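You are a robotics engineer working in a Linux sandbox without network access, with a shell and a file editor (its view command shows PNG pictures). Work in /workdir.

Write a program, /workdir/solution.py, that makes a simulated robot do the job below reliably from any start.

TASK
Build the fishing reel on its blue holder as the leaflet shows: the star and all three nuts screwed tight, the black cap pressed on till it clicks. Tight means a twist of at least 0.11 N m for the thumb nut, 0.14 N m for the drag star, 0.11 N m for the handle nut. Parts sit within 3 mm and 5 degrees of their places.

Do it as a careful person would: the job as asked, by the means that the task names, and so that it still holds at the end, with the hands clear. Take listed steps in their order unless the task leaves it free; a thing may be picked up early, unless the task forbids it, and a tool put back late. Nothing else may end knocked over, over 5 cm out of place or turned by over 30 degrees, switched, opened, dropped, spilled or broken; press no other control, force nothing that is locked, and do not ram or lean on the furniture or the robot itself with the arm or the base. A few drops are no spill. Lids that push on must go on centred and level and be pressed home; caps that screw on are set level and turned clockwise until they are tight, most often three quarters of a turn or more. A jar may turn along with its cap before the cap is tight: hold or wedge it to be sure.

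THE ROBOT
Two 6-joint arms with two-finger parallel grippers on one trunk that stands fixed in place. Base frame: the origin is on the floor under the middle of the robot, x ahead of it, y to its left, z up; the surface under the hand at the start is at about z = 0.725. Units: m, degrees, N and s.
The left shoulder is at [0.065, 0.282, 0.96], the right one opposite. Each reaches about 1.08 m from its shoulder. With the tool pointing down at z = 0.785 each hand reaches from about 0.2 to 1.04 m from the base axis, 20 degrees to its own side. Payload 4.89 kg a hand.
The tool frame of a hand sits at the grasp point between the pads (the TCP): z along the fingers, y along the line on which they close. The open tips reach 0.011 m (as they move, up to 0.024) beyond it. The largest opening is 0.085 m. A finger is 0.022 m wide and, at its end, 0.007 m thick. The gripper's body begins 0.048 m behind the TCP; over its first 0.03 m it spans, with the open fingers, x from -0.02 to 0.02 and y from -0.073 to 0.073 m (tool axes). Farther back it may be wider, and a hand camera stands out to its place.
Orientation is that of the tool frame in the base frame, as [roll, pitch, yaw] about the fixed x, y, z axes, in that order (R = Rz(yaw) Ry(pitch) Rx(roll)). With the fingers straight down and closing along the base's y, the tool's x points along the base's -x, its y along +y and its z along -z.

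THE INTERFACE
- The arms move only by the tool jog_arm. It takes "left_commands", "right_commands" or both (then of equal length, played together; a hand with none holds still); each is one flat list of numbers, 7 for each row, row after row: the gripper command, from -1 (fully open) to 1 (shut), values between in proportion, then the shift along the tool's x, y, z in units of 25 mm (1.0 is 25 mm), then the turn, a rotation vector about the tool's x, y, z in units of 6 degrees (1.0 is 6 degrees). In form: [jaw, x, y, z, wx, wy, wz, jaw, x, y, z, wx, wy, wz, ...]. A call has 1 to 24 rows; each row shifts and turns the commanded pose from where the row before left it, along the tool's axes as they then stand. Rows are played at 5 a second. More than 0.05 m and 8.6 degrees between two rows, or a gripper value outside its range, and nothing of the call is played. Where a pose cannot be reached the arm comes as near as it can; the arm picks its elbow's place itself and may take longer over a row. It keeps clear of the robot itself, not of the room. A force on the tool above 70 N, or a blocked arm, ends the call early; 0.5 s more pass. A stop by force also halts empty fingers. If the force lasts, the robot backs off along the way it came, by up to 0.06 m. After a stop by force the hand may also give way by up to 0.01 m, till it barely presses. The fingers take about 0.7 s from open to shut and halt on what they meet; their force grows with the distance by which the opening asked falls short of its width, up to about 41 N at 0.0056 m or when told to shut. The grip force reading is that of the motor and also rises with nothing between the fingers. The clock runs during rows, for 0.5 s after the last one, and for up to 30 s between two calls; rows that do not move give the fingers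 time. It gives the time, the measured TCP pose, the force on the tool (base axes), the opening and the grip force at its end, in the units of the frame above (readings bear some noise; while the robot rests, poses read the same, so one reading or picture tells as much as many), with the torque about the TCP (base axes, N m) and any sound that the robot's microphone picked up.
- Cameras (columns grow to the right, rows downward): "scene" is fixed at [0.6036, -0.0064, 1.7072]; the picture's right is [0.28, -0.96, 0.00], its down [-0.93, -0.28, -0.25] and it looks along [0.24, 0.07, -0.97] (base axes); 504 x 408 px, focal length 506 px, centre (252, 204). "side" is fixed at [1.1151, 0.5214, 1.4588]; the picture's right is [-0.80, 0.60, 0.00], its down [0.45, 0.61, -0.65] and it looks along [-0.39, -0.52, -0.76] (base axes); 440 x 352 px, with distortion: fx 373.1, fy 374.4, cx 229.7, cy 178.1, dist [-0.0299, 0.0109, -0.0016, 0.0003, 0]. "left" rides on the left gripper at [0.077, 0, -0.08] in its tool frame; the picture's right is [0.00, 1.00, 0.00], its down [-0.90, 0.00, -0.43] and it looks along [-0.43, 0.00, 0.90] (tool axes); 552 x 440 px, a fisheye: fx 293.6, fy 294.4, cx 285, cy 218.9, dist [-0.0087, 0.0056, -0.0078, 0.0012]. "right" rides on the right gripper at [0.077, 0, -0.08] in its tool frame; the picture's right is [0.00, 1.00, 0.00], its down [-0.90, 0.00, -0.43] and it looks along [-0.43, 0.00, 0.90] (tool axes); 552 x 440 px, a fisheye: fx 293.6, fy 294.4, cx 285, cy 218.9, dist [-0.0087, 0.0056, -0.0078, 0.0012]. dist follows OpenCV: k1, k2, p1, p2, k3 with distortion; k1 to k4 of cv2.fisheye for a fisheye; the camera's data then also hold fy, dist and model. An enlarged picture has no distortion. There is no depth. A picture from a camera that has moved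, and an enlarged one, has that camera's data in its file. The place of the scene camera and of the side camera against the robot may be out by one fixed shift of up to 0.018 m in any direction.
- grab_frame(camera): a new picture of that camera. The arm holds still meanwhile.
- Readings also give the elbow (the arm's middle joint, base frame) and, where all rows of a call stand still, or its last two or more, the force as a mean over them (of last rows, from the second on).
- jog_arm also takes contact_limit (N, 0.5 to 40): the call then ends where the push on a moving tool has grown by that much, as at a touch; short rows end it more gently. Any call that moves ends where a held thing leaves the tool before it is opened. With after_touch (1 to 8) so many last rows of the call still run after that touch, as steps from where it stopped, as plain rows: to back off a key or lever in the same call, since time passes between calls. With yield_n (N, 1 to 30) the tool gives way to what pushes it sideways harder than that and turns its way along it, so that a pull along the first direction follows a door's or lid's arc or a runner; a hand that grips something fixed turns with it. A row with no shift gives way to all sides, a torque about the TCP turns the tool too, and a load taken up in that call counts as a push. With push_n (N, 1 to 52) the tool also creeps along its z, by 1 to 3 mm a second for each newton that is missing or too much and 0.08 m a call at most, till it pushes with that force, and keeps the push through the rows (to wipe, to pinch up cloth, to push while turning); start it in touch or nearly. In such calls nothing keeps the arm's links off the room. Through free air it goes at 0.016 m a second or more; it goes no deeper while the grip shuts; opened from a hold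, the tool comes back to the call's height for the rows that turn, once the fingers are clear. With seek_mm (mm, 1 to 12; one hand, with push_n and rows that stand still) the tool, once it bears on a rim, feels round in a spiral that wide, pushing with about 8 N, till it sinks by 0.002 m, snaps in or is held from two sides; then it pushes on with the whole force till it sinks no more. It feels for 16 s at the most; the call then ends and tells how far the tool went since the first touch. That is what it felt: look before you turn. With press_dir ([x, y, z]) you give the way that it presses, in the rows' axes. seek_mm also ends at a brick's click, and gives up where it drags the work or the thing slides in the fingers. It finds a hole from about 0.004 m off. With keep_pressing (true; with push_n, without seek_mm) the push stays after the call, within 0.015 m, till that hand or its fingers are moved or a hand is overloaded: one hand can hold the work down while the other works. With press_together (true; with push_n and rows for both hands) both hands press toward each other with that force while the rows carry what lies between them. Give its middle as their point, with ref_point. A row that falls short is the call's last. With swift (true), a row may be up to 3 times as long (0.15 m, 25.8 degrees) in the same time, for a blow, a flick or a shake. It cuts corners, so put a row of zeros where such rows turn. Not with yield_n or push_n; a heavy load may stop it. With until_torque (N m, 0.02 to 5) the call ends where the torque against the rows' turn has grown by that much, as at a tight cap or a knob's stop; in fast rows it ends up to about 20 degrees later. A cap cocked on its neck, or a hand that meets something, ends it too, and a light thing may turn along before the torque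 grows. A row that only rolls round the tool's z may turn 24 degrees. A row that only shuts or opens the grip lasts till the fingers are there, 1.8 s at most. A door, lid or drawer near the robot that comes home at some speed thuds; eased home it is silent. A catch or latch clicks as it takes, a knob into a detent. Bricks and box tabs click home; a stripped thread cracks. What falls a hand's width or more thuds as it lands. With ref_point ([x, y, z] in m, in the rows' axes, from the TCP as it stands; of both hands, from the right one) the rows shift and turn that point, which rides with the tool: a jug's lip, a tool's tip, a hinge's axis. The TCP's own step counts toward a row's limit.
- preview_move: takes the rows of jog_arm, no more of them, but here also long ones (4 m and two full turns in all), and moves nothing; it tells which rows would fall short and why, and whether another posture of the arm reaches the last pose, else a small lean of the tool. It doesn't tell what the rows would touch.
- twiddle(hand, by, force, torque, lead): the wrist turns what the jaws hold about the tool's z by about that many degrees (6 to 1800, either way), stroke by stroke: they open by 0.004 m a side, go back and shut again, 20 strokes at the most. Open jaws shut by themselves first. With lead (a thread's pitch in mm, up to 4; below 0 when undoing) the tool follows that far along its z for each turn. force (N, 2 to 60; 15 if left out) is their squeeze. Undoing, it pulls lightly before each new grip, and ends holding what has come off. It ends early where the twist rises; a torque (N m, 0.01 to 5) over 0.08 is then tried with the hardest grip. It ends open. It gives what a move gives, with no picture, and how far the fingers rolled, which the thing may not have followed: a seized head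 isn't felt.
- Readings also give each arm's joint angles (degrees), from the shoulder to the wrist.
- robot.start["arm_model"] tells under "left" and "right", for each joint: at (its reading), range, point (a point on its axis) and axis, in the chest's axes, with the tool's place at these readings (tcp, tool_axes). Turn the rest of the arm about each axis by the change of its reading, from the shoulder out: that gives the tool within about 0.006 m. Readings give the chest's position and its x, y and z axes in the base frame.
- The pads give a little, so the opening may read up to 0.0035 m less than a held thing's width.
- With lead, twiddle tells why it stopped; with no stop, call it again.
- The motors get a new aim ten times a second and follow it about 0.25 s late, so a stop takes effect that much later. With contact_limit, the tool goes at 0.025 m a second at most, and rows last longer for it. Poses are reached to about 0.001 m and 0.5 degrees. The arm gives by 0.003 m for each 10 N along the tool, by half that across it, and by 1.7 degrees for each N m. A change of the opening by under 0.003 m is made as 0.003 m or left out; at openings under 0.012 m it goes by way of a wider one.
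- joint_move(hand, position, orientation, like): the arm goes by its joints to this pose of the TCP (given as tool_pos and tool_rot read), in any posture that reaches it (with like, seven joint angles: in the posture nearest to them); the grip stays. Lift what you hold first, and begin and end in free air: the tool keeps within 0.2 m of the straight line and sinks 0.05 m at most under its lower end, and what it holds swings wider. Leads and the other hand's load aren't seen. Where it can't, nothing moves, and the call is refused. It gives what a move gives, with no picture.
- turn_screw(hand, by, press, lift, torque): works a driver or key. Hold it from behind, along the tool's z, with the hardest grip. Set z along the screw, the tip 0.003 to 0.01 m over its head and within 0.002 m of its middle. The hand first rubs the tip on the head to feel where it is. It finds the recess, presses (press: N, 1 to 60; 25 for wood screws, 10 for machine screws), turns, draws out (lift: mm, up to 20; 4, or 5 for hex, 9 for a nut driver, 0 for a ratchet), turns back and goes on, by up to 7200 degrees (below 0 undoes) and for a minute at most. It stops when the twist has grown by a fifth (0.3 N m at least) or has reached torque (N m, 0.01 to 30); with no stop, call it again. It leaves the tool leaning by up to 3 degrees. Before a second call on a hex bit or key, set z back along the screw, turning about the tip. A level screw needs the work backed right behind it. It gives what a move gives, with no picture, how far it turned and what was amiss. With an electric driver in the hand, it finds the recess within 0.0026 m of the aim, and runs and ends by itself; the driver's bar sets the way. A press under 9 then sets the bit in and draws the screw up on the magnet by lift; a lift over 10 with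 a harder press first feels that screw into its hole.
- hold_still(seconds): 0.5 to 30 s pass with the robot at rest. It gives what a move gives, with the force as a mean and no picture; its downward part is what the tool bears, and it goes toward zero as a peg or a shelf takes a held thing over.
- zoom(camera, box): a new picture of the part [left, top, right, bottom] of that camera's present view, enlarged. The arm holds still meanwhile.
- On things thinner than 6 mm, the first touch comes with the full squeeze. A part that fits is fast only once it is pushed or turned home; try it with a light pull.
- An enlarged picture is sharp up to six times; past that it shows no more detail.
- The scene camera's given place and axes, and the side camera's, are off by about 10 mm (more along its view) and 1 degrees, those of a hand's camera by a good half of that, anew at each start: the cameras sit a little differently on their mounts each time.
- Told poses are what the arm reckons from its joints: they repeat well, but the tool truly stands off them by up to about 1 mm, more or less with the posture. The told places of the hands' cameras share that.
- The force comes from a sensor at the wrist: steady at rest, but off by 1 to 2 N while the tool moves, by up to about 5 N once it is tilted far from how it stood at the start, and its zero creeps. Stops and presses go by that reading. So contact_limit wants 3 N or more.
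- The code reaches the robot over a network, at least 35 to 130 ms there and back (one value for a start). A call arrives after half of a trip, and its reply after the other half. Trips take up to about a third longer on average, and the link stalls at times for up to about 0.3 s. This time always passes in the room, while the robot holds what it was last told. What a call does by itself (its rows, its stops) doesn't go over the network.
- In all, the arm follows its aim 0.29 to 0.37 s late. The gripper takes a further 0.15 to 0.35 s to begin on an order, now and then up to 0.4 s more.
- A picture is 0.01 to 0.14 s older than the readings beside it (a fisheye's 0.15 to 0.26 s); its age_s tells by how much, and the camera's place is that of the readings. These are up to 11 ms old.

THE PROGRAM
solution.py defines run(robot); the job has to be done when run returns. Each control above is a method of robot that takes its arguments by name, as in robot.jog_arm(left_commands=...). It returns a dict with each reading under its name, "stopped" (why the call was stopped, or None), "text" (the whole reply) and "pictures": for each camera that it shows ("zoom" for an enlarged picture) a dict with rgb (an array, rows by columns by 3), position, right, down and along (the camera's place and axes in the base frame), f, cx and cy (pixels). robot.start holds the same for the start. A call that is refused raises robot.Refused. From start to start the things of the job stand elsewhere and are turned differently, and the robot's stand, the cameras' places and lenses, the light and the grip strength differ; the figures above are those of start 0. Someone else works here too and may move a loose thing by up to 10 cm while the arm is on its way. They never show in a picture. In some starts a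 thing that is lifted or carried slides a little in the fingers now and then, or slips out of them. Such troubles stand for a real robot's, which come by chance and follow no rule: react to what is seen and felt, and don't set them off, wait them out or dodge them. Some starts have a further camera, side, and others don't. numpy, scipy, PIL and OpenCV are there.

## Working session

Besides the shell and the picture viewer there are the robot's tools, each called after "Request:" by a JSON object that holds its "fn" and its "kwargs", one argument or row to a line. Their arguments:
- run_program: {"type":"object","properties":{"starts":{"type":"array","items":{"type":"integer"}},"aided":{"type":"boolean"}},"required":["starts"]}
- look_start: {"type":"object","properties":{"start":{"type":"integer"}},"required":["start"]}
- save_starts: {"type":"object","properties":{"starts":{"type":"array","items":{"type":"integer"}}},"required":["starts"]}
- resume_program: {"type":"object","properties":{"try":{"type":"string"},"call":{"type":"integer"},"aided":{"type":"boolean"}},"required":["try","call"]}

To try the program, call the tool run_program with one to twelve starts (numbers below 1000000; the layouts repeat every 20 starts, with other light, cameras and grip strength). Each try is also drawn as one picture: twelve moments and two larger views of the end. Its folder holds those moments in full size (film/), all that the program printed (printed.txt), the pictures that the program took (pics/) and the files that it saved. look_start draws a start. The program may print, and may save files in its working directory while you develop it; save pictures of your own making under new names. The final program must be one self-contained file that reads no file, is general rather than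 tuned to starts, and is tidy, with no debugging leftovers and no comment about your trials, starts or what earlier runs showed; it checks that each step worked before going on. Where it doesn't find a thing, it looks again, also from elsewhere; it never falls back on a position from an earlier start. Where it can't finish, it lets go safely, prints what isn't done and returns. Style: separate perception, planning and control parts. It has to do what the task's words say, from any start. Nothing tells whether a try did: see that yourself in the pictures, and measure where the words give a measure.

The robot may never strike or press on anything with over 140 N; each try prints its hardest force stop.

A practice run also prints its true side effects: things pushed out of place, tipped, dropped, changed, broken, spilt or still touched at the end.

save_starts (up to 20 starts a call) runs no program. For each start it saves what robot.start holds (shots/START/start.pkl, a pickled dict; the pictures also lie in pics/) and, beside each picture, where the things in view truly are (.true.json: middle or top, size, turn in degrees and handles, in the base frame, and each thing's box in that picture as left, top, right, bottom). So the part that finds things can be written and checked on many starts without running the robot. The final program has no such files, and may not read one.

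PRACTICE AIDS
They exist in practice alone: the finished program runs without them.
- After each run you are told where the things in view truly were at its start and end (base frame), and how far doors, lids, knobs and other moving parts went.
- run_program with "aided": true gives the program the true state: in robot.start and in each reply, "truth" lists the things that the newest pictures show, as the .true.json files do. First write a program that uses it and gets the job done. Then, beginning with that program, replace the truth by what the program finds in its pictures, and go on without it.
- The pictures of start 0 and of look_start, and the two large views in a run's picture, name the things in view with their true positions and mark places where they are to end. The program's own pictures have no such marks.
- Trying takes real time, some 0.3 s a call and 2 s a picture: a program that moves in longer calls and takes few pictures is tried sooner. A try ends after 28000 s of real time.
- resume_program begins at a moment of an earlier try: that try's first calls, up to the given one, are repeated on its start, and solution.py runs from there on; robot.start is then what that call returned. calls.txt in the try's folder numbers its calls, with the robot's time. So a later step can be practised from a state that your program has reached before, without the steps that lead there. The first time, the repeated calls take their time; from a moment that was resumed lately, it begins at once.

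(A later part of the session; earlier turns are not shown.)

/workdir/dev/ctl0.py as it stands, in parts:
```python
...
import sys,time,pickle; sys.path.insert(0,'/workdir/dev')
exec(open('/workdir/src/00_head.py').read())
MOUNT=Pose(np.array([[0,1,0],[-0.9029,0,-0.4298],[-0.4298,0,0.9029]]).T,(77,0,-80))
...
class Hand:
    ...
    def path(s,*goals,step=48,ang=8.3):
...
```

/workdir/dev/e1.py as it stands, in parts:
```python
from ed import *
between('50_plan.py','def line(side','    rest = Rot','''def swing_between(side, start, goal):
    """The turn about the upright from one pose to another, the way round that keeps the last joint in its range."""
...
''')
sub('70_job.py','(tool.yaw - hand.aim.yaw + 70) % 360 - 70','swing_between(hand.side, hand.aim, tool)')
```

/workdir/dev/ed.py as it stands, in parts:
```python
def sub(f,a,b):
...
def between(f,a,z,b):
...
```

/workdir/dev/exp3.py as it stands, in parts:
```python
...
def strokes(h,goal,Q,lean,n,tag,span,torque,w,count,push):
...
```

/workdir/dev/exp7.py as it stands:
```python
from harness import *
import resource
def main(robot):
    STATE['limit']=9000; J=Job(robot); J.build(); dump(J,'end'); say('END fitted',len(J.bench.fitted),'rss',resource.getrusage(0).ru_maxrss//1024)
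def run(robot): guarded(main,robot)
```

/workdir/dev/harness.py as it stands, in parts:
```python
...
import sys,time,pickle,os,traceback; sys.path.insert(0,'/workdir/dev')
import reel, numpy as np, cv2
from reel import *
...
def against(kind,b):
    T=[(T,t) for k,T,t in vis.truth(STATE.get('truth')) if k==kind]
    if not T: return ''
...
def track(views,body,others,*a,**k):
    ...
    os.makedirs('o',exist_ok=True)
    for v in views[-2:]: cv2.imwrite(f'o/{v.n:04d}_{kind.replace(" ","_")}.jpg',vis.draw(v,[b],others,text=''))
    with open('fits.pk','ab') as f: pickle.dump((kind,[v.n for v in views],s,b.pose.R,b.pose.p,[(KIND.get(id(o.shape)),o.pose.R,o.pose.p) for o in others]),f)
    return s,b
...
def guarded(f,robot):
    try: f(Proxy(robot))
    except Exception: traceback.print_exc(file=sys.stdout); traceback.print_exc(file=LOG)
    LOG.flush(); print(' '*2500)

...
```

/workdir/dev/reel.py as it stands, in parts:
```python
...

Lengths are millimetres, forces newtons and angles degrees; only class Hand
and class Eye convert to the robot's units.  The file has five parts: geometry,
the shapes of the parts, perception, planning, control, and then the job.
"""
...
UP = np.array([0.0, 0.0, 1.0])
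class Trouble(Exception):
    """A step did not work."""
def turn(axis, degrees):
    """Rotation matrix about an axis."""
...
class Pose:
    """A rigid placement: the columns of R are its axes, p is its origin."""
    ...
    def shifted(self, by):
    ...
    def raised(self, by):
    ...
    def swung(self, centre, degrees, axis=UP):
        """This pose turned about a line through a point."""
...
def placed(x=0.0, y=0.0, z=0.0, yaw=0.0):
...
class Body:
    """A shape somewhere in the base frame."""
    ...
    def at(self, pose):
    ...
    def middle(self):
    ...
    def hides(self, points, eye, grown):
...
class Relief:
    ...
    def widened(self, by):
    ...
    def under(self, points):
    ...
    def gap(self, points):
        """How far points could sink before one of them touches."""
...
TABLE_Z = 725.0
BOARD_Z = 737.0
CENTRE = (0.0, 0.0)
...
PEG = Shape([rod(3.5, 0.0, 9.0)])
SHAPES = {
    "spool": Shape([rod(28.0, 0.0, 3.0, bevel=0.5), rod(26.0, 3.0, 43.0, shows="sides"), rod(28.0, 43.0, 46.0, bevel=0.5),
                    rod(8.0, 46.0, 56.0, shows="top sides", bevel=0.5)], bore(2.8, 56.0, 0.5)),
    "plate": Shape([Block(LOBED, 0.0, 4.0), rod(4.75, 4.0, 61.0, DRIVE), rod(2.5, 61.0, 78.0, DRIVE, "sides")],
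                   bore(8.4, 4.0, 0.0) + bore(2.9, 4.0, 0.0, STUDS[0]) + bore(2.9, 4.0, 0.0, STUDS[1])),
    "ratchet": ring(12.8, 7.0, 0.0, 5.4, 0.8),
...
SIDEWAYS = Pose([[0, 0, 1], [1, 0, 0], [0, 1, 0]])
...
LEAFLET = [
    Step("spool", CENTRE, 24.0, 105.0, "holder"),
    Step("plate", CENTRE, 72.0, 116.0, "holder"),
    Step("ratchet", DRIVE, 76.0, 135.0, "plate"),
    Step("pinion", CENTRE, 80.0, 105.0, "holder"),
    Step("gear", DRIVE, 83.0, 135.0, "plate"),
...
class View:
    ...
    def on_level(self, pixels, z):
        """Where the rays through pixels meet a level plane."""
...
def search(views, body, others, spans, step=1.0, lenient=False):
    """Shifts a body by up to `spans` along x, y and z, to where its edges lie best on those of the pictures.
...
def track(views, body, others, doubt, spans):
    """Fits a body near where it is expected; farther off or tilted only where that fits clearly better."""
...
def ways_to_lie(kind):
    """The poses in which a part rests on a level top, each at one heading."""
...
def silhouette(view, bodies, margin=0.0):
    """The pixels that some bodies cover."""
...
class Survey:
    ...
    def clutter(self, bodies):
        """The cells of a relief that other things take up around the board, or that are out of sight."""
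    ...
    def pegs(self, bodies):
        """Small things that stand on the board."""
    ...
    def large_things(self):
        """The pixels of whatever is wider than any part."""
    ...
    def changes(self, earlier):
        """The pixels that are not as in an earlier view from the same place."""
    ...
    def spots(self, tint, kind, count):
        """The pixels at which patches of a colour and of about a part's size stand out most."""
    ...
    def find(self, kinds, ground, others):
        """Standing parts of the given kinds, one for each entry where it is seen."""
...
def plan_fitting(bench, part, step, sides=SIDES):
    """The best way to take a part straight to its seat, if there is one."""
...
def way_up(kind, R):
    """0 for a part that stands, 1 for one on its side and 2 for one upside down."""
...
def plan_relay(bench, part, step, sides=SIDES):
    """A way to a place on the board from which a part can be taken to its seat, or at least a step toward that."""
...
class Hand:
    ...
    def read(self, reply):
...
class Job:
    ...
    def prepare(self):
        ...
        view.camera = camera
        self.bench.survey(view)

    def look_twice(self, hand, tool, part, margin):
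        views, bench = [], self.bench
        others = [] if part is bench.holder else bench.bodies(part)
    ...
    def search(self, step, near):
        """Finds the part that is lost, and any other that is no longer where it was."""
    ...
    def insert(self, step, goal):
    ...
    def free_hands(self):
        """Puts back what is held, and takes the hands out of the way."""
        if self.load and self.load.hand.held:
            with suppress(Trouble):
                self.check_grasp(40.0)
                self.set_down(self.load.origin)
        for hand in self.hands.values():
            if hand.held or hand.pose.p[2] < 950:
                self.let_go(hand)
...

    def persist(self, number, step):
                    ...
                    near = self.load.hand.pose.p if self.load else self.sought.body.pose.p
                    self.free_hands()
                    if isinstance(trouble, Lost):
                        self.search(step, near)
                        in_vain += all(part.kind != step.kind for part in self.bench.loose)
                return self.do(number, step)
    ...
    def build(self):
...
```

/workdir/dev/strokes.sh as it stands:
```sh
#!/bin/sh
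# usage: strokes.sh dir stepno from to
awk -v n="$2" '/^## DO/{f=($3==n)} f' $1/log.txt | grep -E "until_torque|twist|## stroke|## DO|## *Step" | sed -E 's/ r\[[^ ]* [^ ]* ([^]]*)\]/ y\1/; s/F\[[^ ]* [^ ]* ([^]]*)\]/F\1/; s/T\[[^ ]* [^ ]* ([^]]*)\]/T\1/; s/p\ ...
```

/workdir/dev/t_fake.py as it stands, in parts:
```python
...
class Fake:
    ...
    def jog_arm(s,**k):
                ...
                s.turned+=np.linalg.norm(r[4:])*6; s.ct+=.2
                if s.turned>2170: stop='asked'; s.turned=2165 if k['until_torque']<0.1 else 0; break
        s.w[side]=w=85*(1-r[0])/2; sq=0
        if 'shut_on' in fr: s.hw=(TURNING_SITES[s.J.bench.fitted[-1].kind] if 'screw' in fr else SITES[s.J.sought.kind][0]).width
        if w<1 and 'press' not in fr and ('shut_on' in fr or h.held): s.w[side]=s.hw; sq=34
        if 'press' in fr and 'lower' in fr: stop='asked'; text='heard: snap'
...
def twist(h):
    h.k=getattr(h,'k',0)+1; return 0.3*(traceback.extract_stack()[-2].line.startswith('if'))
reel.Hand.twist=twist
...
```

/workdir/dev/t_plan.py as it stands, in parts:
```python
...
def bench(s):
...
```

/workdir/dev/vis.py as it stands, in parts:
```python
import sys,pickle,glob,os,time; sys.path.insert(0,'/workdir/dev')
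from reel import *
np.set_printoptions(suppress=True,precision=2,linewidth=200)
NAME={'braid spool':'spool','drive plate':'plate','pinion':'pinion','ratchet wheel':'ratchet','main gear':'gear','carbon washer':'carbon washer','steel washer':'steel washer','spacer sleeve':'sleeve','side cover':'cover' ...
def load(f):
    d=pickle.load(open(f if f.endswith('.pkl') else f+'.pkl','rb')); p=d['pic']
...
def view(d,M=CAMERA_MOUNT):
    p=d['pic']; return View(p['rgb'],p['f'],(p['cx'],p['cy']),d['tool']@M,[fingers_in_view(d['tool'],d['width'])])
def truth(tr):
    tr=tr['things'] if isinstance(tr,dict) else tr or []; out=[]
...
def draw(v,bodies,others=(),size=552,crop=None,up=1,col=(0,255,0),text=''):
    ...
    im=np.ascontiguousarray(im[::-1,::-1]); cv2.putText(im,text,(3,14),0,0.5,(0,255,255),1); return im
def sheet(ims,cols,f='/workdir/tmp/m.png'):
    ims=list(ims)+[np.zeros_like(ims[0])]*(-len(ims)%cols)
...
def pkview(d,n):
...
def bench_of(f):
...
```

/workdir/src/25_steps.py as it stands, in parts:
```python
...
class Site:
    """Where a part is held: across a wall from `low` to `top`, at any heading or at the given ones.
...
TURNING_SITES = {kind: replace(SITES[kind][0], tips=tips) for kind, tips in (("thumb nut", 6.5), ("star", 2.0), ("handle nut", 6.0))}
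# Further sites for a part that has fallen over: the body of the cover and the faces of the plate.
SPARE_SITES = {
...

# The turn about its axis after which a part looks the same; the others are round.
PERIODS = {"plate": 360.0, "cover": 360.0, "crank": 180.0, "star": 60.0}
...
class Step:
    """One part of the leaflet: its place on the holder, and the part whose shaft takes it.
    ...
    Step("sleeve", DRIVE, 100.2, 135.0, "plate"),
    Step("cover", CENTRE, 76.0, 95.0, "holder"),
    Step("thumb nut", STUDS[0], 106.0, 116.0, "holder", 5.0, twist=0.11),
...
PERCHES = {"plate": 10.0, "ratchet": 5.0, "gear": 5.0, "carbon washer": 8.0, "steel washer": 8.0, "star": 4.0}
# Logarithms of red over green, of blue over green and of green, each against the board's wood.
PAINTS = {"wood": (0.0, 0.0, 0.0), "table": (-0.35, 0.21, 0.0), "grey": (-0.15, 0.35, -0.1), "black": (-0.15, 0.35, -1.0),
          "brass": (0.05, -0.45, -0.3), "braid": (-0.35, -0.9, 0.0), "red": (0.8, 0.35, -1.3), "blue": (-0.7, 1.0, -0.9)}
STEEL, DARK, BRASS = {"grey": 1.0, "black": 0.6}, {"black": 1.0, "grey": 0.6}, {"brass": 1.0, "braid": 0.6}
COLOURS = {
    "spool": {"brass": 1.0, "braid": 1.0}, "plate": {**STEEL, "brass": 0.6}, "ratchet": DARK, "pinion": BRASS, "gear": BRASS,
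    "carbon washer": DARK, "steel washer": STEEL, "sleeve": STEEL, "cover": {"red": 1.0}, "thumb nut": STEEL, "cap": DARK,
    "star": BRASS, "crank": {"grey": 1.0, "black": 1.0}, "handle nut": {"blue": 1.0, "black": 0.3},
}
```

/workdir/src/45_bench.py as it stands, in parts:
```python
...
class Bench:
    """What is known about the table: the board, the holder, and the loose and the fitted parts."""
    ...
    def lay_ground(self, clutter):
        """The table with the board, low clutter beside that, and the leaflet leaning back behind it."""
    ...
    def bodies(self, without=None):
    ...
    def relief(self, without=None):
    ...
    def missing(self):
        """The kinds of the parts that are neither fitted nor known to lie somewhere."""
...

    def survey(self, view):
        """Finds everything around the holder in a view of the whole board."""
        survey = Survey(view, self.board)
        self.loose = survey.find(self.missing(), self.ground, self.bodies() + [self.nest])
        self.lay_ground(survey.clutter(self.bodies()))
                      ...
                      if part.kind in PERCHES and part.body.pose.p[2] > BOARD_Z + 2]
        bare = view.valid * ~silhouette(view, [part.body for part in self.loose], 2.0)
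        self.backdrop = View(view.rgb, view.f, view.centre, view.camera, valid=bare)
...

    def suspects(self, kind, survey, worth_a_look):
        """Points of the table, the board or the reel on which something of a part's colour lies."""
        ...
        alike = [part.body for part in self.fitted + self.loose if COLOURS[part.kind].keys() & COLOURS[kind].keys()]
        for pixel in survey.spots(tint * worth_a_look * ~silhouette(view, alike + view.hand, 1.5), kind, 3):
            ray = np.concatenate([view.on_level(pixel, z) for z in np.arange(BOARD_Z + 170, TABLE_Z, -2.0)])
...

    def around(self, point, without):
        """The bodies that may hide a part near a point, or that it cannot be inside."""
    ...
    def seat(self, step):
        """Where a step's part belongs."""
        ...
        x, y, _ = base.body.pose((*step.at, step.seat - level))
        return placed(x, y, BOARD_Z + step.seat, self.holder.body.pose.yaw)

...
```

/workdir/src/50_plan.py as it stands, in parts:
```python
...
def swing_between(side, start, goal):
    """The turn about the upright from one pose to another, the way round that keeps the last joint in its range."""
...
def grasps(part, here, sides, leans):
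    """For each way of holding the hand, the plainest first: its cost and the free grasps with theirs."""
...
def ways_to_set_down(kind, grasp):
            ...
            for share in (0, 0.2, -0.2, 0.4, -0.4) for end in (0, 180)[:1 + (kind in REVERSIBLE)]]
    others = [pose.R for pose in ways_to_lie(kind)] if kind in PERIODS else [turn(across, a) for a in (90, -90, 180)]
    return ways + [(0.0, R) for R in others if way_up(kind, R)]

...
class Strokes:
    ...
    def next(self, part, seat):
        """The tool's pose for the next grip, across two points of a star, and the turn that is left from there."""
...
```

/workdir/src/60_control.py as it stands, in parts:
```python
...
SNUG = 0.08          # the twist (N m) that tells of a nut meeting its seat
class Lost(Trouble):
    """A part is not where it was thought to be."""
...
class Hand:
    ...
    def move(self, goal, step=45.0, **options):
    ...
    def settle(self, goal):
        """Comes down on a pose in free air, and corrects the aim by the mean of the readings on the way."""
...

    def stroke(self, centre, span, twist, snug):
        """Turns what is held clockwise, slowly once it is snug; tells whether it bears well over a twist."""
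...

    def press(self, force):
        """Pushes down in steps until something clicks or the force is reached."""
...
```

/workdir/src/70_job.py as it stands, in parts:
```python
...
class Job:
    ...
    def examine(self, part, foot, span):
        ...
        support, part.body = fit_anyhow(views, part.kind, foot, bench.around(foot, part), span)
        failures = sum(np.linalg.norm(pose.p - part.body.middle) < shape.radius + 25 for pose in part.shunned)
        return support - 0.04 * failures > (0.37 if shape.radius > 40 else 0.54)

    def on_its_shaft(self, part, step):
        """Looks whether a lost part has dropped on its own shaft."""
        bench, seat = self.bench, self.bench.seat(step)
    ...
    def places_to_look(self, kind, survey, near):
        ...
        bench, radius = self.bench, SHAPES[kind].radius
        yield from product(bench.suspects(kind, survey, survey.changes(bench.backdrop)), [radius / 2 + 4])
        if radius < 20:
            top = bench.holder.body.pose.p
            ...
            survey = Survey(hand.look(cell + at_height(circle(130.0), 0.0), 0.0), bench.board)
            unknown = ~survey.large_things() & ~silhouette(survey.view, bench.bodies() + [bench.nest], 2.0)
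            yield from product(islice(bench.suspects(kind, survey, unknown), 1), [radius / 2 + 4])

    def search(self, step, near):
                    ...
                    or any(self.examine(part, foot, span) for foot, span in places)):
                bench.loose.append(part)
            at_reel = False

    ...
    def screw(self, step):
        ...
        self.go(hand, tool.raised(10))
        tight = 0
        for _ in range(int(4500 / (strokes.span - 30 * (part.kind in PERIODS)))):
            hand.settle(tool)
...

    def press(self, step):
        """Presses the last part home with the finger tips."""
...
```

View /workdir/tmp/m.png

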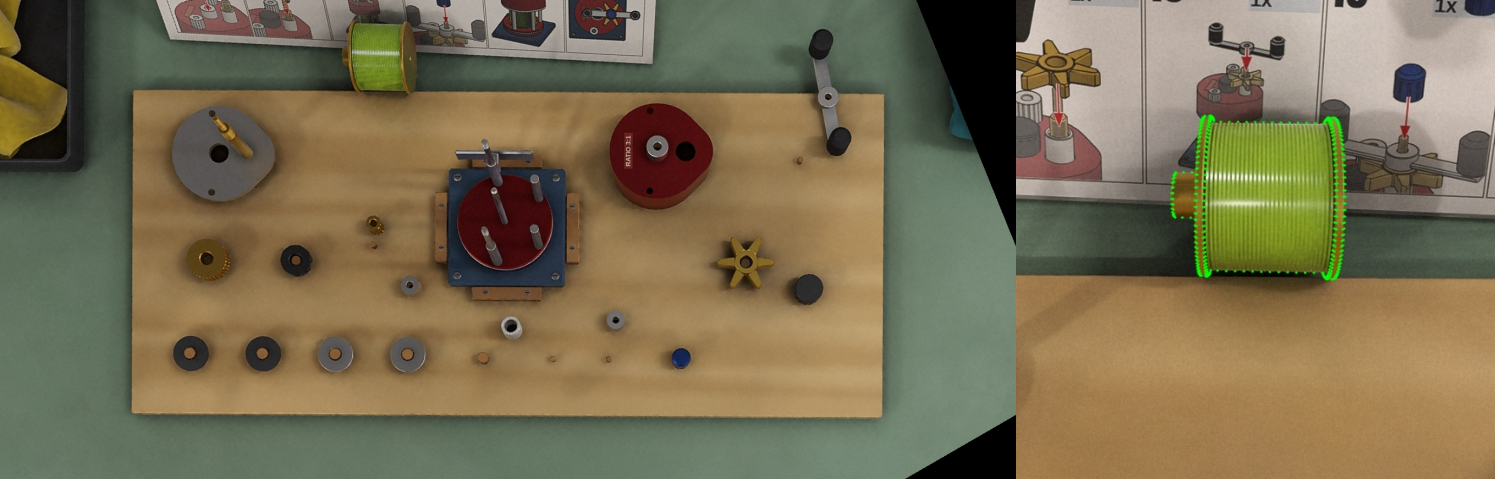

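```bash
cd /workdir/dev
python3 - <<'E'
from ed import *
between('60_control.py','    def stroke(self, centre','    def press(self, force)','''    def stroke(self, centre, span, pace, limit, snug):
        """Turns what is held clockwise, slowly once it is snug; tells whether the torque has reached a limit."""
        while span > 5:
            start = self.aim
            if not snug:
                snug = self.swing(centre, -span, pace, until_torque=SNUG)
            elif self.swing(centre, -min(span, 58.0), 2.5, until_torque=round(max(0.05, limit - self.torque[2]), 3)):
                return True
            else:
                snug = False
            span -= (start.yaw - self.aim.yaw + 10) % 360 - 10
        return False

''')
between('70_job.py','        tight = 0\n','    def press(self, step)','''        zero, tight = hand.twist(), 0
        for _ in range(int(4500 / (strokes.span - 30 * (part.kind in PERIODS)))):
            hand.settle(tool)
            self.glimpse(hand, part, ON_SHAFT, (1, 1, 6))
            zero = 0.7 * zero + 0.3 * hand.torque[2]
            hand.grip(0.0)
            if hand.opening < 0.7 * site.width:
                bench.fitted.remove(part)
                raise Lost(f"the {part.kind} is not on its thread")
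            hand.move(hand.aim.raised(-1.5))
            reached = hand.stroke(seat.p, span, min(20.0, 500 / site.width), zero + 1.3 * step.twist, tight > 0)
            tight = tight + 1 if reached else 0
            part.body = part.body.at(part.body.pose.swung(seat.p, hand.pose.yaw - tool.yaw))
            hand.open()
            if tight == 2:
                break
            tool, span = strokes.next(part, seat)
            hand.swing(seat.p, swing_between(hand.side, hand.aim, tool), 23.0)
        self.glimpse(hand, part, ON_SHAFT, (1, 1, 6))
        self.rise(hand)
        if tight < 2 or part.body.pose.p[2] > seat.p[2] + 2.0:
            raise Trouble(f"the {part.kind} is not tight on its seat")

''')
sub('25_steps.py','Step("cover", CENTRE, 76.0, 95.0, "holder")','Step("cover", CENTRE, 76.0, 95.0, "plate")')
sub('45_bench.py','return placed(x, y, BOARD_Z + step.seat, self.holder.body.pose.yaw)','return placed(x, y, BOARD_Z + step.seat, base.body.pose.yaw)')
between('25_steps.py','PAINTS = {','COLOURS = {','''PAINTS = {
    "wood": (0.0, 0.0, 0.0), "table": (-0.35, 0.21, 0.0), "grey": (-0.15, 0.35, -0.1), "black": (-0.15, 0.35, -1.0),
    "brass": (0.05, -0.45, -0.3), "gleam": (-0.17, -0.08, 0.45), "braid": (-0.35, -0.9, 0.0), "red": (0.8, 0.35, -1.3),
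    "blue": (-0.7, 1.0, -0.9),
}
STEEL, DARK, BRASS = {"grey": 1.0, "black": 0.6}, {"black": 1.0, "grey": 0.6}, {"brass": 1.0, "gleam": 1.0, "braid": 0.6}
''')
sub('25_steps.py','"spool": {"brass": 1.0, "braid": 1.0},','"spool": {**BRASS, "braid": 1.0},')
between('25_steps.py','# Further sites for a part','# The turn about its axis','''# Further sites for a part that has fallen over: the body of the cover, the faces of the plate, and the ends of a round part.
SPARE_SITES = {
    "cover": [Site(80.0, 0.0, 30.0, headings=(45, 90, 135, 225, 270, 315), cost=1.0)],
    "plate": [Site(4.0, 16.0, 40.0, headings=(0, 180), cost=1.0, frame=placed(z=2.0, yaw=yaw) @ Pose(turn((1, 0, 0), -90)))
              for yaw in range(-135, 136, 45)],
    **{kind: [Site(SHAPES[kind].height, -7.0, 7.0, headings=(0, 180), cost=1.0, frame=SIDEWAYS.raised(SHAPES[kind].height / 2))]
       for kind in ("spool", "ratchet", "pinion", "gear", "sleeve", "thumb nut", "cap", "handle nut")},
}

''')
sub('50_plan.py','''    others = [pose.R for pose in ways_to_lie(kind)] if kind in PERIODS else [turn(across, a) for a in (90, -90, 180)]
''','''    if kind in PERIODS:
        others = [pose.R for pose in ways_to_lie(kind)]
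    elif abs(across[2]) > 0.9:
        others = [turn((1, 0, 0), 90.0) @ turn(UP, roll) for roll in range(0, 360, 15)]
    else:
        others = [turn(across, angle) for angle in (90, -90, 180)]
''')
# bench: adding a part, suspects outside clutter
between('45_bench.py','        self.loose = survey.find(','        bare = view.valid','''        found = survey.find(self.missing(), self.ground, self.bodies() + [self.nest])
        known = self.bodies() + [part.body for part in found]
        self.lay_ground(survey.clutter(known))
        self.pegs = survey.pegs(known + [self.nest])
        for part in found:
            self.add(part)
''')
sub('45_bench.py','''    def survey(self, view):''','''    def add(self, part):
        """Takes in a loose part, with the peg that it is perched on; what seemed pegs in its place were not."""
        pose = part.body.pose
        self.loose.append(part)
        self.pegs = [peg for peg in self.pegs if not part.body.hides(peg.pose.p[None], peg.pose.p + 200 * UP, 3.0)[0]]
        if part.kind in PERCHES and pose.tilt < 3 and BOARD_Z + 2 < pose.p[2] < BOARD_Z + 12:
            self.pegs.append(Body(PEG, placed(*pose.p[:2], BOARD_Z)))

    def survey(self, view):''')
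between('45_bench.py','        for pixel in survey.spots(tint * worth_a_look','    def around(','''        for pixel in survey.spots(tint * worth_a_look * ~silhouette(view, alike + view.hand, 1.5), kind, 5):
            ray = np.concatenate([view.on_level(pixel, z) for z in np.arange(BOARD_Z + 170, TABLE_Z, -2.0)])
            x, y, _ = point = ray[np.argmax(ray[:, 2] - relief.under(ray) < 2 + 0.6 * SHAPES[kind].radius)]
            if self.ground.under(point) < BOARD_Z + 20:
                yield np.array([x, y, relief.under(point)])

''')
between('70_job.py','        failures = sum(np.linalg','    def on_its_shaft','''        failures = sum(np.linalg.norm(pose.p - part.body.middle) < shape.radius + 25 for pose in part.shunned)
        borne = bench.relief(part).widened(3).gap(part.body.pose(shape.skin)) < 5.0
        return borne and support - 0.04 * failures > (0.37 if shape.radius > 40 else 0.54)

''')
sub('70_job.py','''        yield from product(bench.suspects(kind, survey, survey.changes(bench.backdrop)), [radius / 2 + 4])
''','''        yield from product(islice(bench.suspects(kind, survey, survey.changes(bench.backdrop)), 3), [radius / 2 + 4])
        yield from product(islice(bench.suspects(kind, survey, bench.unexplained(survey)), 2), [radius / 2 + 4])
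''')
sub('70_job.py','''            unknown = ~survey.large_things() & ~silhouette(survey.view, bench.bodies() + [bench.nest], 2.0)
            yield from product(islice(bench.suspects(kind, survey, unknown), 1), [radius / 2 + 4])
''','''            yield from product(islice(bench.suspects(kind, survey, bench.unexplained(survey)), 1), [radius / 2 + 4])
''')
sub('45_bench.py','''    def suspects(self, kind''','''    def unexplained(self, survey):
        """The pixels that are neither of a known thing nor of a large one."""
        return ~survey.large_things() & ~silhouette(survey.view, self.bodies() + [self.nest], 2.0)

    def suspects(self, kind''')
sub('70_job.py','                bench.loose.append(part)\n','                bench.add(part)\n')
E
sh build.sh; cat > t_sv2.py <<'E'
from vis import *
import multiprocessing as mp; cv2.setNumThreads(1)
def one(d):
    f=sorted(glob.glob(d+'/state_*_0.pk'))[0]; O=bench_of(f); v=O.backdrop; n=int(os.path.basename(f).split('_')[1]); w=pkview(d,max(int(os.path.basename(x)[:4]) for x in glob.glob(d+'/v/*.pk') if int(os.path.basename(x)[:4])<=n)); w.camera=v.camera
    B=Bench(O.board.pose); t=time.process_time(); B.survey(w)
    return d[-2:],B.missing(),[(p.kind,p.body.pose.p.round(),round(p.body.pose.tilt)) for p in B.loose if not any(q.kind==p.kind and np.linalg.norm(q.body.pose.p-p.body.pose.p)<3 for q in O.loose)],len(B.pegs),len(O.pegs),round(time.process_time()-t)
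with mp.Pool(2) as P: print(*P.map(one,sys.argv[1:],1),sep='\n')
E
python3 t_sv2.py ../runs/020_start*
```

```text
('40', [], [], 14, 14, 7)
('42', [], [], 15, 15, 7)
('44', [], [], 14, 14, 6)
('45', [], [], 14, 14, 6)
('47', [], [], 13, 13, 9)
('49', [], [], 15, 15, 8)
('51', [], [('star', array([ 761., -255.,  741.]), 0)], 15, 21, 10)
('54', [], [], 14, 14, 10)
('57', [], [], 14, 14, 10)
('59', [], [], 15, 15, 10)
```

```bash
cd /workdir/dev; cat > t_r2.py <<'E'
from vis import *
d=sys.argv[1]; kind=sys.argv[2]; f=sorted(glob.glob(d+'/state_*_*.pk'))[int(sys.argv[3])]; print(f); B=bench_of(f); p=[p for p in B.loose if p.kind==kind][0]; st=[s for s in LEAFLET if s.kind==kind][0]; print(p.body.middle,p.body.pose.tilt)
for k in range(5):
    t=time.process_time()
    if plan_fitting(B,p,st): print('ok'); break
    c=plan_relay(B,p,st)
    if not c: print('FAIL'); break
    a,z=p.body.pose@c.grasp,c.goal@c.grasp; L=lambda T:round((180-T.tilt)*np.sign(T.R[2,0]))
    print(f' [{c.side[0]} w{c.width:.0f} {L(a)}>{L(z)} t{c.goal.tilt:.0f} c{c.cost:.1f}]',c.goal.p.round(),round(time.process_time()-t)); g=c.goal
    if way_up(kind,g.R)==0: g=placed(*p.body.at(g).middle[:2],737,g.yaw); g=g.shifted(-(g.R@p.body.shape.middle)*(1,1,0))
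    p.body=p.body.at(g)
E
ls ../runs/020_start54/state*; python3 t_r2.py ../runs/020_start54 spool 2; python3 t_r2.py ../runs/020_start57 cap -5 | head
```

```text
../runs/020_start54/state_0062_0.pk
../runs/020_start54/state_0089_search.pk
../runs/020_start54/state_0111_0.pk
../runs/020_start54/state_0115_search.pk
../runs/020_start54/state_0137_0.pk
../runs/020_start54/state_0141_search.pk
../runs/020_start54/state_0164_0.pk
../runs/020_start54/state_0168_search.pk
../runs/020_start54/state_0190_0.pk
../runs/020_start54/state_0194_search.pk
../runs/020_start54/state_0265_0.pk
../runs/020_start54/state_0266_search.pk
../runs/020_start54/state_0337_0.pk
../runs/020_start54/state_end.pk
../runs/020_start54/state_0111_0.pk
[1030.21  159.27  754.97] 90.90397524458245
 [l w56 -30>-17 t90 c3.1] [ 790. -186.  765.] 6
 [r w55 66>-24 t0 c1.3] [ 780. -190.  737.] 2
ok
../runs/020_start57/state_1131_12.pk
[ 972.13 -302.73  731.75] 0.027434596070511942
ok
```

```bash
cd /workdir/dev; python3 - <<'E'
from ed import *
sub('70_job.py','''        self.bench.survey(view)
''','''        self.bench.survey(view)
        if self.bench.missing():
            self.search(LEAFLET[0], holder.p)
''')
sub('70_job.py','''        self.free_hands()


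def run''','''        with suppress(Trouble):
            self.free_hands()


def run''')
sub('00_head.py','''Lengths are millimetres, forces newtons and angles degrees; only class Hand
and class Eye convert to the robot's units.  The file has five parts: geometry,
the shapes of the parts, perception, planning, control, and then the job.''','''Lengths are millimetres, forces newtons and angles degrees; only the classes
Hand and Overhead deal in the robot's units.  The file runs from geometry and
the shapes of the parts through perception, planning and control to the job.''')
E
cat > mkdev.py <<'E'
# solution.py = reel.py + inlined logging harness + an experiment file
import sys,re,os
os.system('sh /workdir/dev/build.sh'); D='/workdir/dev/'
v=open(D+'vis.py').read(); pick=lambda a,b:v[v.index(a):v.index(b)]
h=open(D+'harness.py').read().replace("; sys.path.insert(0,'/workdir/dev')",'').replace('import reel, numpy as np, cv2','').replace('from reel import *\nimport vis\n','').replace('vis.truth(','truth(').replace('vis.draw(','draw(')
g='''
class _G:
    def __getattr__(s,k): return globals()[k]
    def __setattr__(s,k,v): globals()[k]=v
reel=_G()
'''
e=open(D+sys.argv[1]).read().replace('from harness import *','')
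open('/workdir/solution.py','w').write(open(D+'reel.py').read()+g+pick('NAME=','def load')+pick('def truth','def sheet')+h+e)
E
sed -i 's/except Exception: traceback.print_exc(file=sys.stdout);/except Exception as e: print("CRASH",repr(e),traceback.format_exc()[-400:] if "time limit" not in str(e) else "");/' harness.py
python3 mkdev.py exp7.py; cd ../tmp; python3 -c "
import importlib.util as u; s=u.spec_from_file_location('s','/workdir/solution.py'); m=u.module_from_spec(s); s.loader.exec_module(m); print(m.run, m.track.__code__.co_firstlineno)"; cd ../dev; python3 - <<'E'
s=open('t_fake.py').read()
s=s.replace("if 'shut_on' in fr: s.hw","grip='shut_on' in fr or fr[-5:-3]==['screw','grip']\n        if grip: s.hw").replace("('shut_on' in fr or h.held)","(grip or h.held or 'screw' in fr)").replace("s.turned=2165 if k['until_torque']<0.1 else 0; break","s.k=getattr(s,'k',0)+1; s.turned=2165 if s.k%3 else 0; break").replace("return 0.3*(","return 0*(")
open('t_fake.py','w').write(s)
E
python3 t_fake.py 1 & python3 t_fake.py 14; wait; head -c 600 ../runs/020_start54/calls.txt
```

```text
<function run at 0x7f7dd082c900> 2210
14 calls 1134 sim 1658 contact 193 cpu 104 fitted 17 {(10, 'descend', 'lower', 'move'): -0.6, (10, 'descend', 'check_grasp', 'rest'): -0.6, (13, 'do', 'screw', 'swing'): -0.9}
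1 calls 829 sim 1252 contact 116 cpu 105 fitted 17 {}
1 2.9 s jog_arm
2 5.8 s jog_arm
3 5.8 s grab_frame
4 6.8 s jog_arm
5 11.0 s jog_arm
6 11.9 s jog_arm
7 12.0 s zoom
8 15.7 s jog_arm
9 16.6 s jog_arm
10 16.7 s zoom
11 20.4 s jog_arm
12 21.3 s jog_arm
13 21.4 s zoom
14 25.2 s jog_arm
15 26.1 s jog_arm
16 26.1 s zoom
17 30.8 s jog_arm
18 32.5 s jog_arm
19 32.6 s zoom
20 34.9 s jog_arm
21 35.0 s zoom
22 38.2 s jog_arm
23 39.1 s jog_arm
24 39.2 s zoom
25 43.8 s jog_arm
26 44.6 s jog_arm
27 49.1 s jog_arm
28 50.0 s jog_arm
29 50.1 s zoom
30 53.8 s jog_arm
31 54.7 s jog_arm
32 54.8 s zoom
33 58.5 s jog_arm
34 59.4 s jog_arm
35 59.5 s zoom
36 63.2 s 
```

Request:
{"fn": "run_program", "kwargs": {
  "starts": [61,63,66,68,70,72,73,74,75,76]
}}

```text
start 61: the program crashed; ended at 3 s after 1 calls; force stops 0; side effects: none; picture: runs/021_start61/film.png
truly, at the start (base frame, m): braid spool middle [0.855, 0.125, 0.765], turned -90.0 degrees; drive plate middle [0.85, 0.241, 0.786], turned -90.0 degrees; pinion middle [0.881, -0.061, 0.744], turned 129.0 degrees; ratchet wheel middle [0.76, 0.18, 0.745], turned -90.0 degrees; main gear middle [0.76, 0.255, 0.747], turned -90.0 degrees; carbon washer middle [0.68, 0.27, 0.746], turned -90.0 degrees; steel washer middle [0.68, 0.146, 0.746], turned -90.0 degrees; carbon washer middle [0.68, 0.208, 0.746], turned -90.0 degrees; steel washer middle [0.68, 0.084, 0.746], turned -90.0 degrees; spacer sleeve middle [0.866, -0.001, 0.747], turned 53.0 degrees; side cover middle [0.848, -0.131, 0.757], turned -90.0 degrees; crank handle middle [0.875, -0.292, 0.751], turned 14.0 degrees; thumb nut middle [0.662, -0.175, 0.743], turned 59.0 degrees; thumb nut middle [0.689, -0.058, 0.743], turned -84.0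 degrees; spool cap middle [0.713, -0.205, 0.744], turned -83.0 degrees; drag star middle [0.76, -0.205, 0.746], turned -90.0 degrees
truly, at the end (base frame, m): braid spool middle [0.855, 0.125, 0.765], turned -90.0 degrees; drive plate middle [0.85, 0.241, 0.786], turned -90.0 degrees; pinion middle [0.881, -0.061, 0.744], turned 129.0 degrees; ratchet wheel middle [0.76, 0.18, 0.745], turned -90.0 degrees; main gear middle [0.76, 0.255, 0.747], turned -90.0 degrees; carbon washer middle [0.68, 0.27, 0.746], turned -90.0 degrees; steel washer middle [0.68, 0.146, 0.746], turned -90.0 degrees; carbon washer middle [0.68, 0.208, 0.746], turned -90.0 degrees; steel washer middle [0.68, 0.084, 0.746], turned -90.0 degrees; spacer sleeve middle [0.866, -0.001, 0.747], turned 53.0 degrees; side cover middle [0.848, -0.131, 0.757], turned -90.0 degrees; crank handle middle [0.875, -0.292, 0.751], turned 14.0 degrees; thumb nut middle [0.662, -0.175, 0.743], turned 59.0 degrees; thumb nut middle [0.689, -0.058, 0.743], turned -84.0 degrees; spool cap middle [0.713, -0.205, 0.744], turned -83.0 degrees; drag star middle [0.76, -0.205, 0.746], turned -90.0 degrees
^^^^^^^^^^^^^^^^^^^^^^^^^^^^^^^^^^^^^^^^^^^^^^^^^^^^^^^^^^^^^^^^^^^^^^^^^^^^^^^^^^^^^^^^^^^^^^^^^^^^^^^^^^^^^^
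  File "solution.py", line 2180, in log
    def log(*a): print(*a,file=LOG,flush=True)
                 ~~~~~^^^^^^^^^^^^^^^^^^^^^^^^
  File "solution.py", line 2219, in say
    print(f"[{STATE['n']} t{STATE['t']:.0f} {time.time()-T0:.0f}s]",*a,flush=True); log('##',*a)
    ~~~~~^^^^^^^^^^^^^^^^^^^^^^^^^^^^^^^^^^^^^^^^^^^^^^^^^^^^^^^^^^^^^^^^^^^^^^^^^
  File "solution.py", line 2219, in say
    print(f"[{STATE['n']} t{STATE['t']:.0f} {time.time()-T0:.0f}s]",*a,flush=True); log('##',*a)
    ~~~~~^^^^^^^^^^^^^^^^^^^^^^^^^^^^^^^^^^^^^^^^^^^^^^^^^^^^^^^^^^^^^^^^^^^^^^^^^
  File "solution.py", line 2219, in say
    print(f"[{STATE['n']} t{STATE['t']:.0f} {time.time()-T0:.0f}s]",*a,flush=True); log('##',*a)
    ~~~~~^^^^^^^^^^^^^^^^^^^^^^^^^^^^^^^^^^^^^^^^^^^^^^^^^^^^^^^^^^^^^^^^^^^^^^^^^
  [Previous line repeated 982 more times]
RecursionError: maximum recursion depth exceeded

During handling of the above exception, another exception occurred:

Traceback (most recent call last):
  File "solution.py", line 2296, in run
    def run(robot): guarded(main,robot)
                    ~~~~~~~^^^^^^^^^^^^
  File "solution.py", line 2223, in guarded
    except Exception as e: print("CRASH",repr(e),traceback.format_exc()[-400:] if "time limit" not in str(e) else ""); traceback.print_exc(file=LOG)
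                           ~~~~~^^^^^^^^^^^^^^^^^^^^^^^^^^^^^^^^^^^^^^^^^^^^^^^^^^^^^^^^^^^^^^^^^^^^^^^^^^^^^^^^^^^^^
  File "solution.py", line 2219, in say
    print(f"[{STATE['n']} t{STATE['t']:.0f} {time.time()-T0:.0f}s]",*a,flush=True); log('##',*a)
    ~~~~~^^^^^^^^^^^^^^^^^^^^^^^^^^^^^^^^^^^^^^^^^^^^^^^^^^^^^^^^^^^^^^^^^^^^^^^^^
  File "solution.py", line 2219, in say
    print(f"[{STATE['n']} t{STATE['t']:.0f} {time.time()-T0:.0f}s]",*a,flush=True); log('##',*a)
    ~~~~~^^^^^^^^^^^^^^^^^^^^^^^^^^^^^^^^^^^^^^^^^^^^^^^^^^^^^^^^^^^^^^^^^^^^^^^^^
  File "solution.py", line 2219, in say
    print(f"[{STATE['n']} t{STATE['t']:.0f} {time.time()-T0:.0f}s]",*a,flush=True); log('##',*a)
    ~~~~~^^^^^^^^^^^^^^^^^^^^^^^^^^^^^^^^^^^^^^^^^^^^^^^^^^^^^^^^^^^^^^^^^^^^^^^^^
RecursionError: maximum recursion depth exceeded

start 63: the program crashed; ended at 3 s after 1 calls; force stops 0; side effects: none; picture: runs/021_start63/film.png
truly, at the start (base frame, m): braid spool middle [0.775, 0.015, 0.765], turned 100.0 degrees; drive plate middle [0.85, 0.141, 0.786], turned -90.0 degrees; pinion middle [0.921, -0.193, 0.732], turned -178.0 degrees; ratchet wheel middle [0.76, 0.08, 0.745], turned -90.0 degrees; main gear middle [0.76, 0.155, 0.747], turned -90.0 degrees; carbon washer middle [0.68, 0.17, 0.746], turned -90.0 degrees; steel washer middle [0.68, 0.046, 0.746], turned -90.0 degrees; carbon washer middle [0.68, 0.108, 0.746], turned -90.0 degrees; steel washer middle [0.68, -0.016, 0.746], turned -90.0 degrees; spacer sleeve middle [0.678, -0.08, 0.747], turned -90.0 degrees; side cover middle [0.848, -0.231, 0.757], turned -90.0 degrees; crank handle middle [0.777, -0.429, 0.75], turned 65.0 degrees; thumb nut middle [0.754, -0.194, 0.743], turned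 69.0 degrees; thumb nut middle [0.696, -0.145, 0.743], turned 69.0 degrees; spool cap middle [0.899, -0.351, 0.744], turned -120.0 degrees; drag star middle [0.76, -0.305, 0.746], turned -90.0 degrees
truly, at the end (base frame, m): braid spool middle [0.775, 0.015, 0.765], turned 100.0 degrees; drive plate middle [0.85, 0.141, 0.786], turned -90.0 degrees; pinion middle [0.921, -0.193, 0.732], turned -178.0 degrees; ratchet wheel middle [0.76, 0.08, 0.745], turned -90.0 degrees; main gear middle [0.76, 0.155, 0.747], turned -90.0 degrees; carbon washer middle [0.68, 0.17, 0.746], turned -90.0 degrees; steel washer middle [0.68, 0.046, 0.746], turned -90.0 degrees; carbon washer middle [0.68, 0.108, 0.746], turned -90.0 degrees; steel washer middle [0.68, -0.016, 0.746], turned -90.0 degrees; spacer sleeve middle [0.678, -0.08, 0.747], turned -90.0 degrees; side cover middle [0.848, -0.231, 0.757], turned -90.0 degrees; crank handle middle [0.777, -0.429, 0.75], turned 65.0 degrees; thumb nut middle [0.754, -0.194, 0.743], turned 69.0 degrees; thumb nut middle [0.696, -0.145, 0.743], turned 69.0 degrees; spool cap middle [0.899, -0.351, 0.744], turned -120.0 degrees; drag star middle [0.76, -0.305, 0.746], turned -90.0 degrees
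^^^^^^^^^^^^^^^^^^^^^^^^^^^^^^^^^^^^^^^^^^^^^^^^^^^^^^^^^^^^^^^^^^^^^^^^^^^^^^^^^^^^^^^^^^^^^^^^^^^^^^^^^^^^^^
  File "solution.py", line 2180, in log
    def log(*a): print(*a,file=LOG,flush=True)
                 ~~~~~^^^^^^^^^^^^^^^^^^^^^^^^
  File "solution.py", line 2219, in say
    print(f"[{STATE['n']} t{STATE['t']:.0f} {time.time()-T0:.0f}s]",*a,flush=True); log('##',*a)
    ~~~~~^^^^^^^^^^^^^^^^^^^^^^^^^^^^^^^^^^^^^^^^^^^^^^^^^^^^^^^^^^^^^^^^^^^^^^^^^
  File "solution.py", line 2219, in say
    print(f"[{STATE['n']} t{STATE['t']:.0f} {time.time()-T0:.0f}s]",*a,flush=True); log('##',*a)
    ~~~~~^^^^^^^^^^^^^^^^^^^^^^^^^^^^^^^^^^^^^^^^^^^^^^^^^^^^^^^^^^^^^^^^^^^^^^^^^
  File "solution.py", line 2219, in say
    print(f"[{STATE['n']} t{STATE['t']:.0f} {time.time()-T0:.0f}s]",*a,flush=True); log('##',*a)
    ~~~~~^^^^^^^^^^^^^^^^^^^^^^^^^^^^^^^^^^^^^^^^^^^^^^^^^^^^^^^^^^^^^^^^^^^^^^^^^
  [Previous line repeated 982 more times]
RecursionError: maximum recursion depth exceeded

During handling of the above exception, another exception occurred:

Traceback (most recent call last):
  File "solution.py", line 2296, in run
    def run(robot): guarded(main,robot)
                    ~~~~~~~^^^^^^^^^^^^
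  File "solution.py", line 2223, in guarded
    except Exception as e: print("CRASH",repr(e),traceback.format_exc()[-400:] if "time limit" not in str(e) else ""); traceback.print_exc(file=LOG)
                           ~~~~~^^^^^^^^^^^^^^^^^^^^^^^^^^^^^^^^^^^^^^^^^^^^^^^^^^^^^^^^^^^^^^^^^^^^^^^^^^^^^^^^^^^^^
  File "solution.py", line 2219, in say
    print(f"[{STATE['n']} t{STATE['t']:.0f} {time.time()-T0:.0f}s]",*a,flush=True); log('##',*a)
    ~~~~~^^^^^^^^^^^^^^^^^^^^^^^^^^^^^^^^^^^^^^^^^^^^^^^^^^^^^^^^^^^^^^^^^^^^^^^^^
  File "solution.py", line 2219, in say
    print(f"[{STATE['n']} t{STATE['t']:.0f} {time.time()-T0:.0f}s]",*a,flush=True); log('##',*a)
    ~~~~~^^^^^^^^^^^^^^^^^^^^^^^^^^^^^^^^^^^^^^^^^^^^^^^^^^^^^^^^^^^^^^^^^^^^^^^^^
  File "solution.py", line 2219, in say
    print(f"[{STATE['n']} t{STATE['t']:.0f} {time.time()-T0:.0f}s]",*a,flush=True); log('##',*a)
    ~~~~~^^^^^^^^^^^^^^^^^^^^^^^^^^^^^^^^^^^^^^^^^^^^^^^^^^^^^^^^^^^^^^^^^^^^^^^^^
RecursionError: maximum recursion depth exceeded

start 66: the program crashed; ended at 3 s after 1 calls; force stops 0; side effects: none; picture: runs/021_start66/film.png
truly, at the start (base frame, m): braid spool middle [0.855, 0.125, 0.765], turned -90.0 degrees; drive plate middle [0.85, 0.241, 0.786], turned -90.0 degrees; pinion middle [0.759, 0.087, 0.744], turned -176.0 degrees; ratchet wheel middle [0.76, 0.18, 0.745], turned -90.0 degrees; main gear middle [0.76, 0.255, 0.747], turned -90.0 degrees; carbon washer middle [0.68, 0.27, 0.746], turned -90.0 degrees; steel washer middle [0.68, 0.146, 0.746], turned -90.0 degrees; carbon washer middle [0.68, 0.208, 0.746], turned -90.0 degrees; steel washer middle [0.68, 0.084, 0.746], turned -90.0 degrees; spacer sleeve middle [0.695, -0.015, 0.747],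 turned 31.0 degrees; side cover middle [0.838, -0.152, 0.757], turned 88.0 degrees; crank handle middle [0.871, -0.288, 0.751], turned 61.0 degrees; thumb nut middle [0.723, 0.113, 0.743], turned -168.0 degrees; thumb nut middle [0.698, -0.115, 0.743], turned -65.0 degrees; spool cap middle [0.769, -0.301, 0.744], turned -88.0 degrees; drag star middle [0.76, -0.205, 0.746], turned -90.0 degrees
truly, at the end (base frame, m): braid spool middle [0.855, 0.125, 0.765], turned -90.0 degrees; drive plate middle [0.85, 0.241, 0.786], turned -90.0 degrees; pinion middle [0.759, 0.087, 0.744], turned -176.0 degrees; ratchet wheel middle [0.76, 0.18, 0.745], turned -90.0 degrees; main gear middle [0.76, 0.255, 0.747], turned -90.0 degrees; carbon washer middle [0.68, 0.27, 0.746], turned -90.0 degrees; steel washer middle [0.68, 0.146, 0.746], turned -90.0 degrees; carbon washer middle [0.68, 0.208, 0.746], turned -90.0 degrees; steel washer middle [0.68, 0.084, 0.746], turned -90.0 degrees; spacer sleeve middle [0.695, -0.015, 0.747], turned 31.0 degrees; side cover middle [0.838, -0.152, 0.757], turned 88.0 degrees; crank handle middle [0.871, -0.288, 0.751], turned 61.0 degrees; thumb nut middle [0.723, 0.113, 0.743], turned -168.0 degrees; thumb nut middle [0.698, -0.115, 0.743], turned -65.0 degrees; spool cap middle [0.769, -0.301, 0.744], turned -88.0 degrees; drag star middle [0.76, -0.205, 0.746], turned -90.0 degrees
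^^^^^^^^^^^^^^^^^^^^^^^^^^^^^^^^^^^^^^^^^^^^^^^^^^^^^^^^^^^^^^^^^^^^^^^^^^^^^^^^^^^^^^^^^^^^^^^^^^^^^^^^^^^^^^
  File "solution.py", line 2180, in log
    def log(*a): print(*a,file=LOG,flush=True)
                 ~~~~~^^^^^^^^^^^^^^^^^^^^^^^^
  File "solution.py", line 2219, in say
    print(f"[{STATE['n']} t{STATE['t']:.0f} {time.time()-T0:.0f}s]",*a,flush=True); log('##',*a)
    ~~~~~^^^^^^^^^^^^^^^^^^^^^^^^^^^^^^^^^^^^^^^^^^^^^^^^^^^^^^^^^^^^^^^^^^^^^^^^^
  File "solution.py", line 2219, in say
    print(f"[{STATE['n']} t{STATE['t']:.0f} {time.time()-T0:.0f}s]",*a,flush=True); log('##',*a)
    ~~~~~^^^^^^^^^^^^^^^^^^^^^^^^^^^^^^^^^^^^^^^^^^^^^^^^^^^^^^^^^^^^^^^^^^^^^^^^^
  File "solution.py", line 2219, in say
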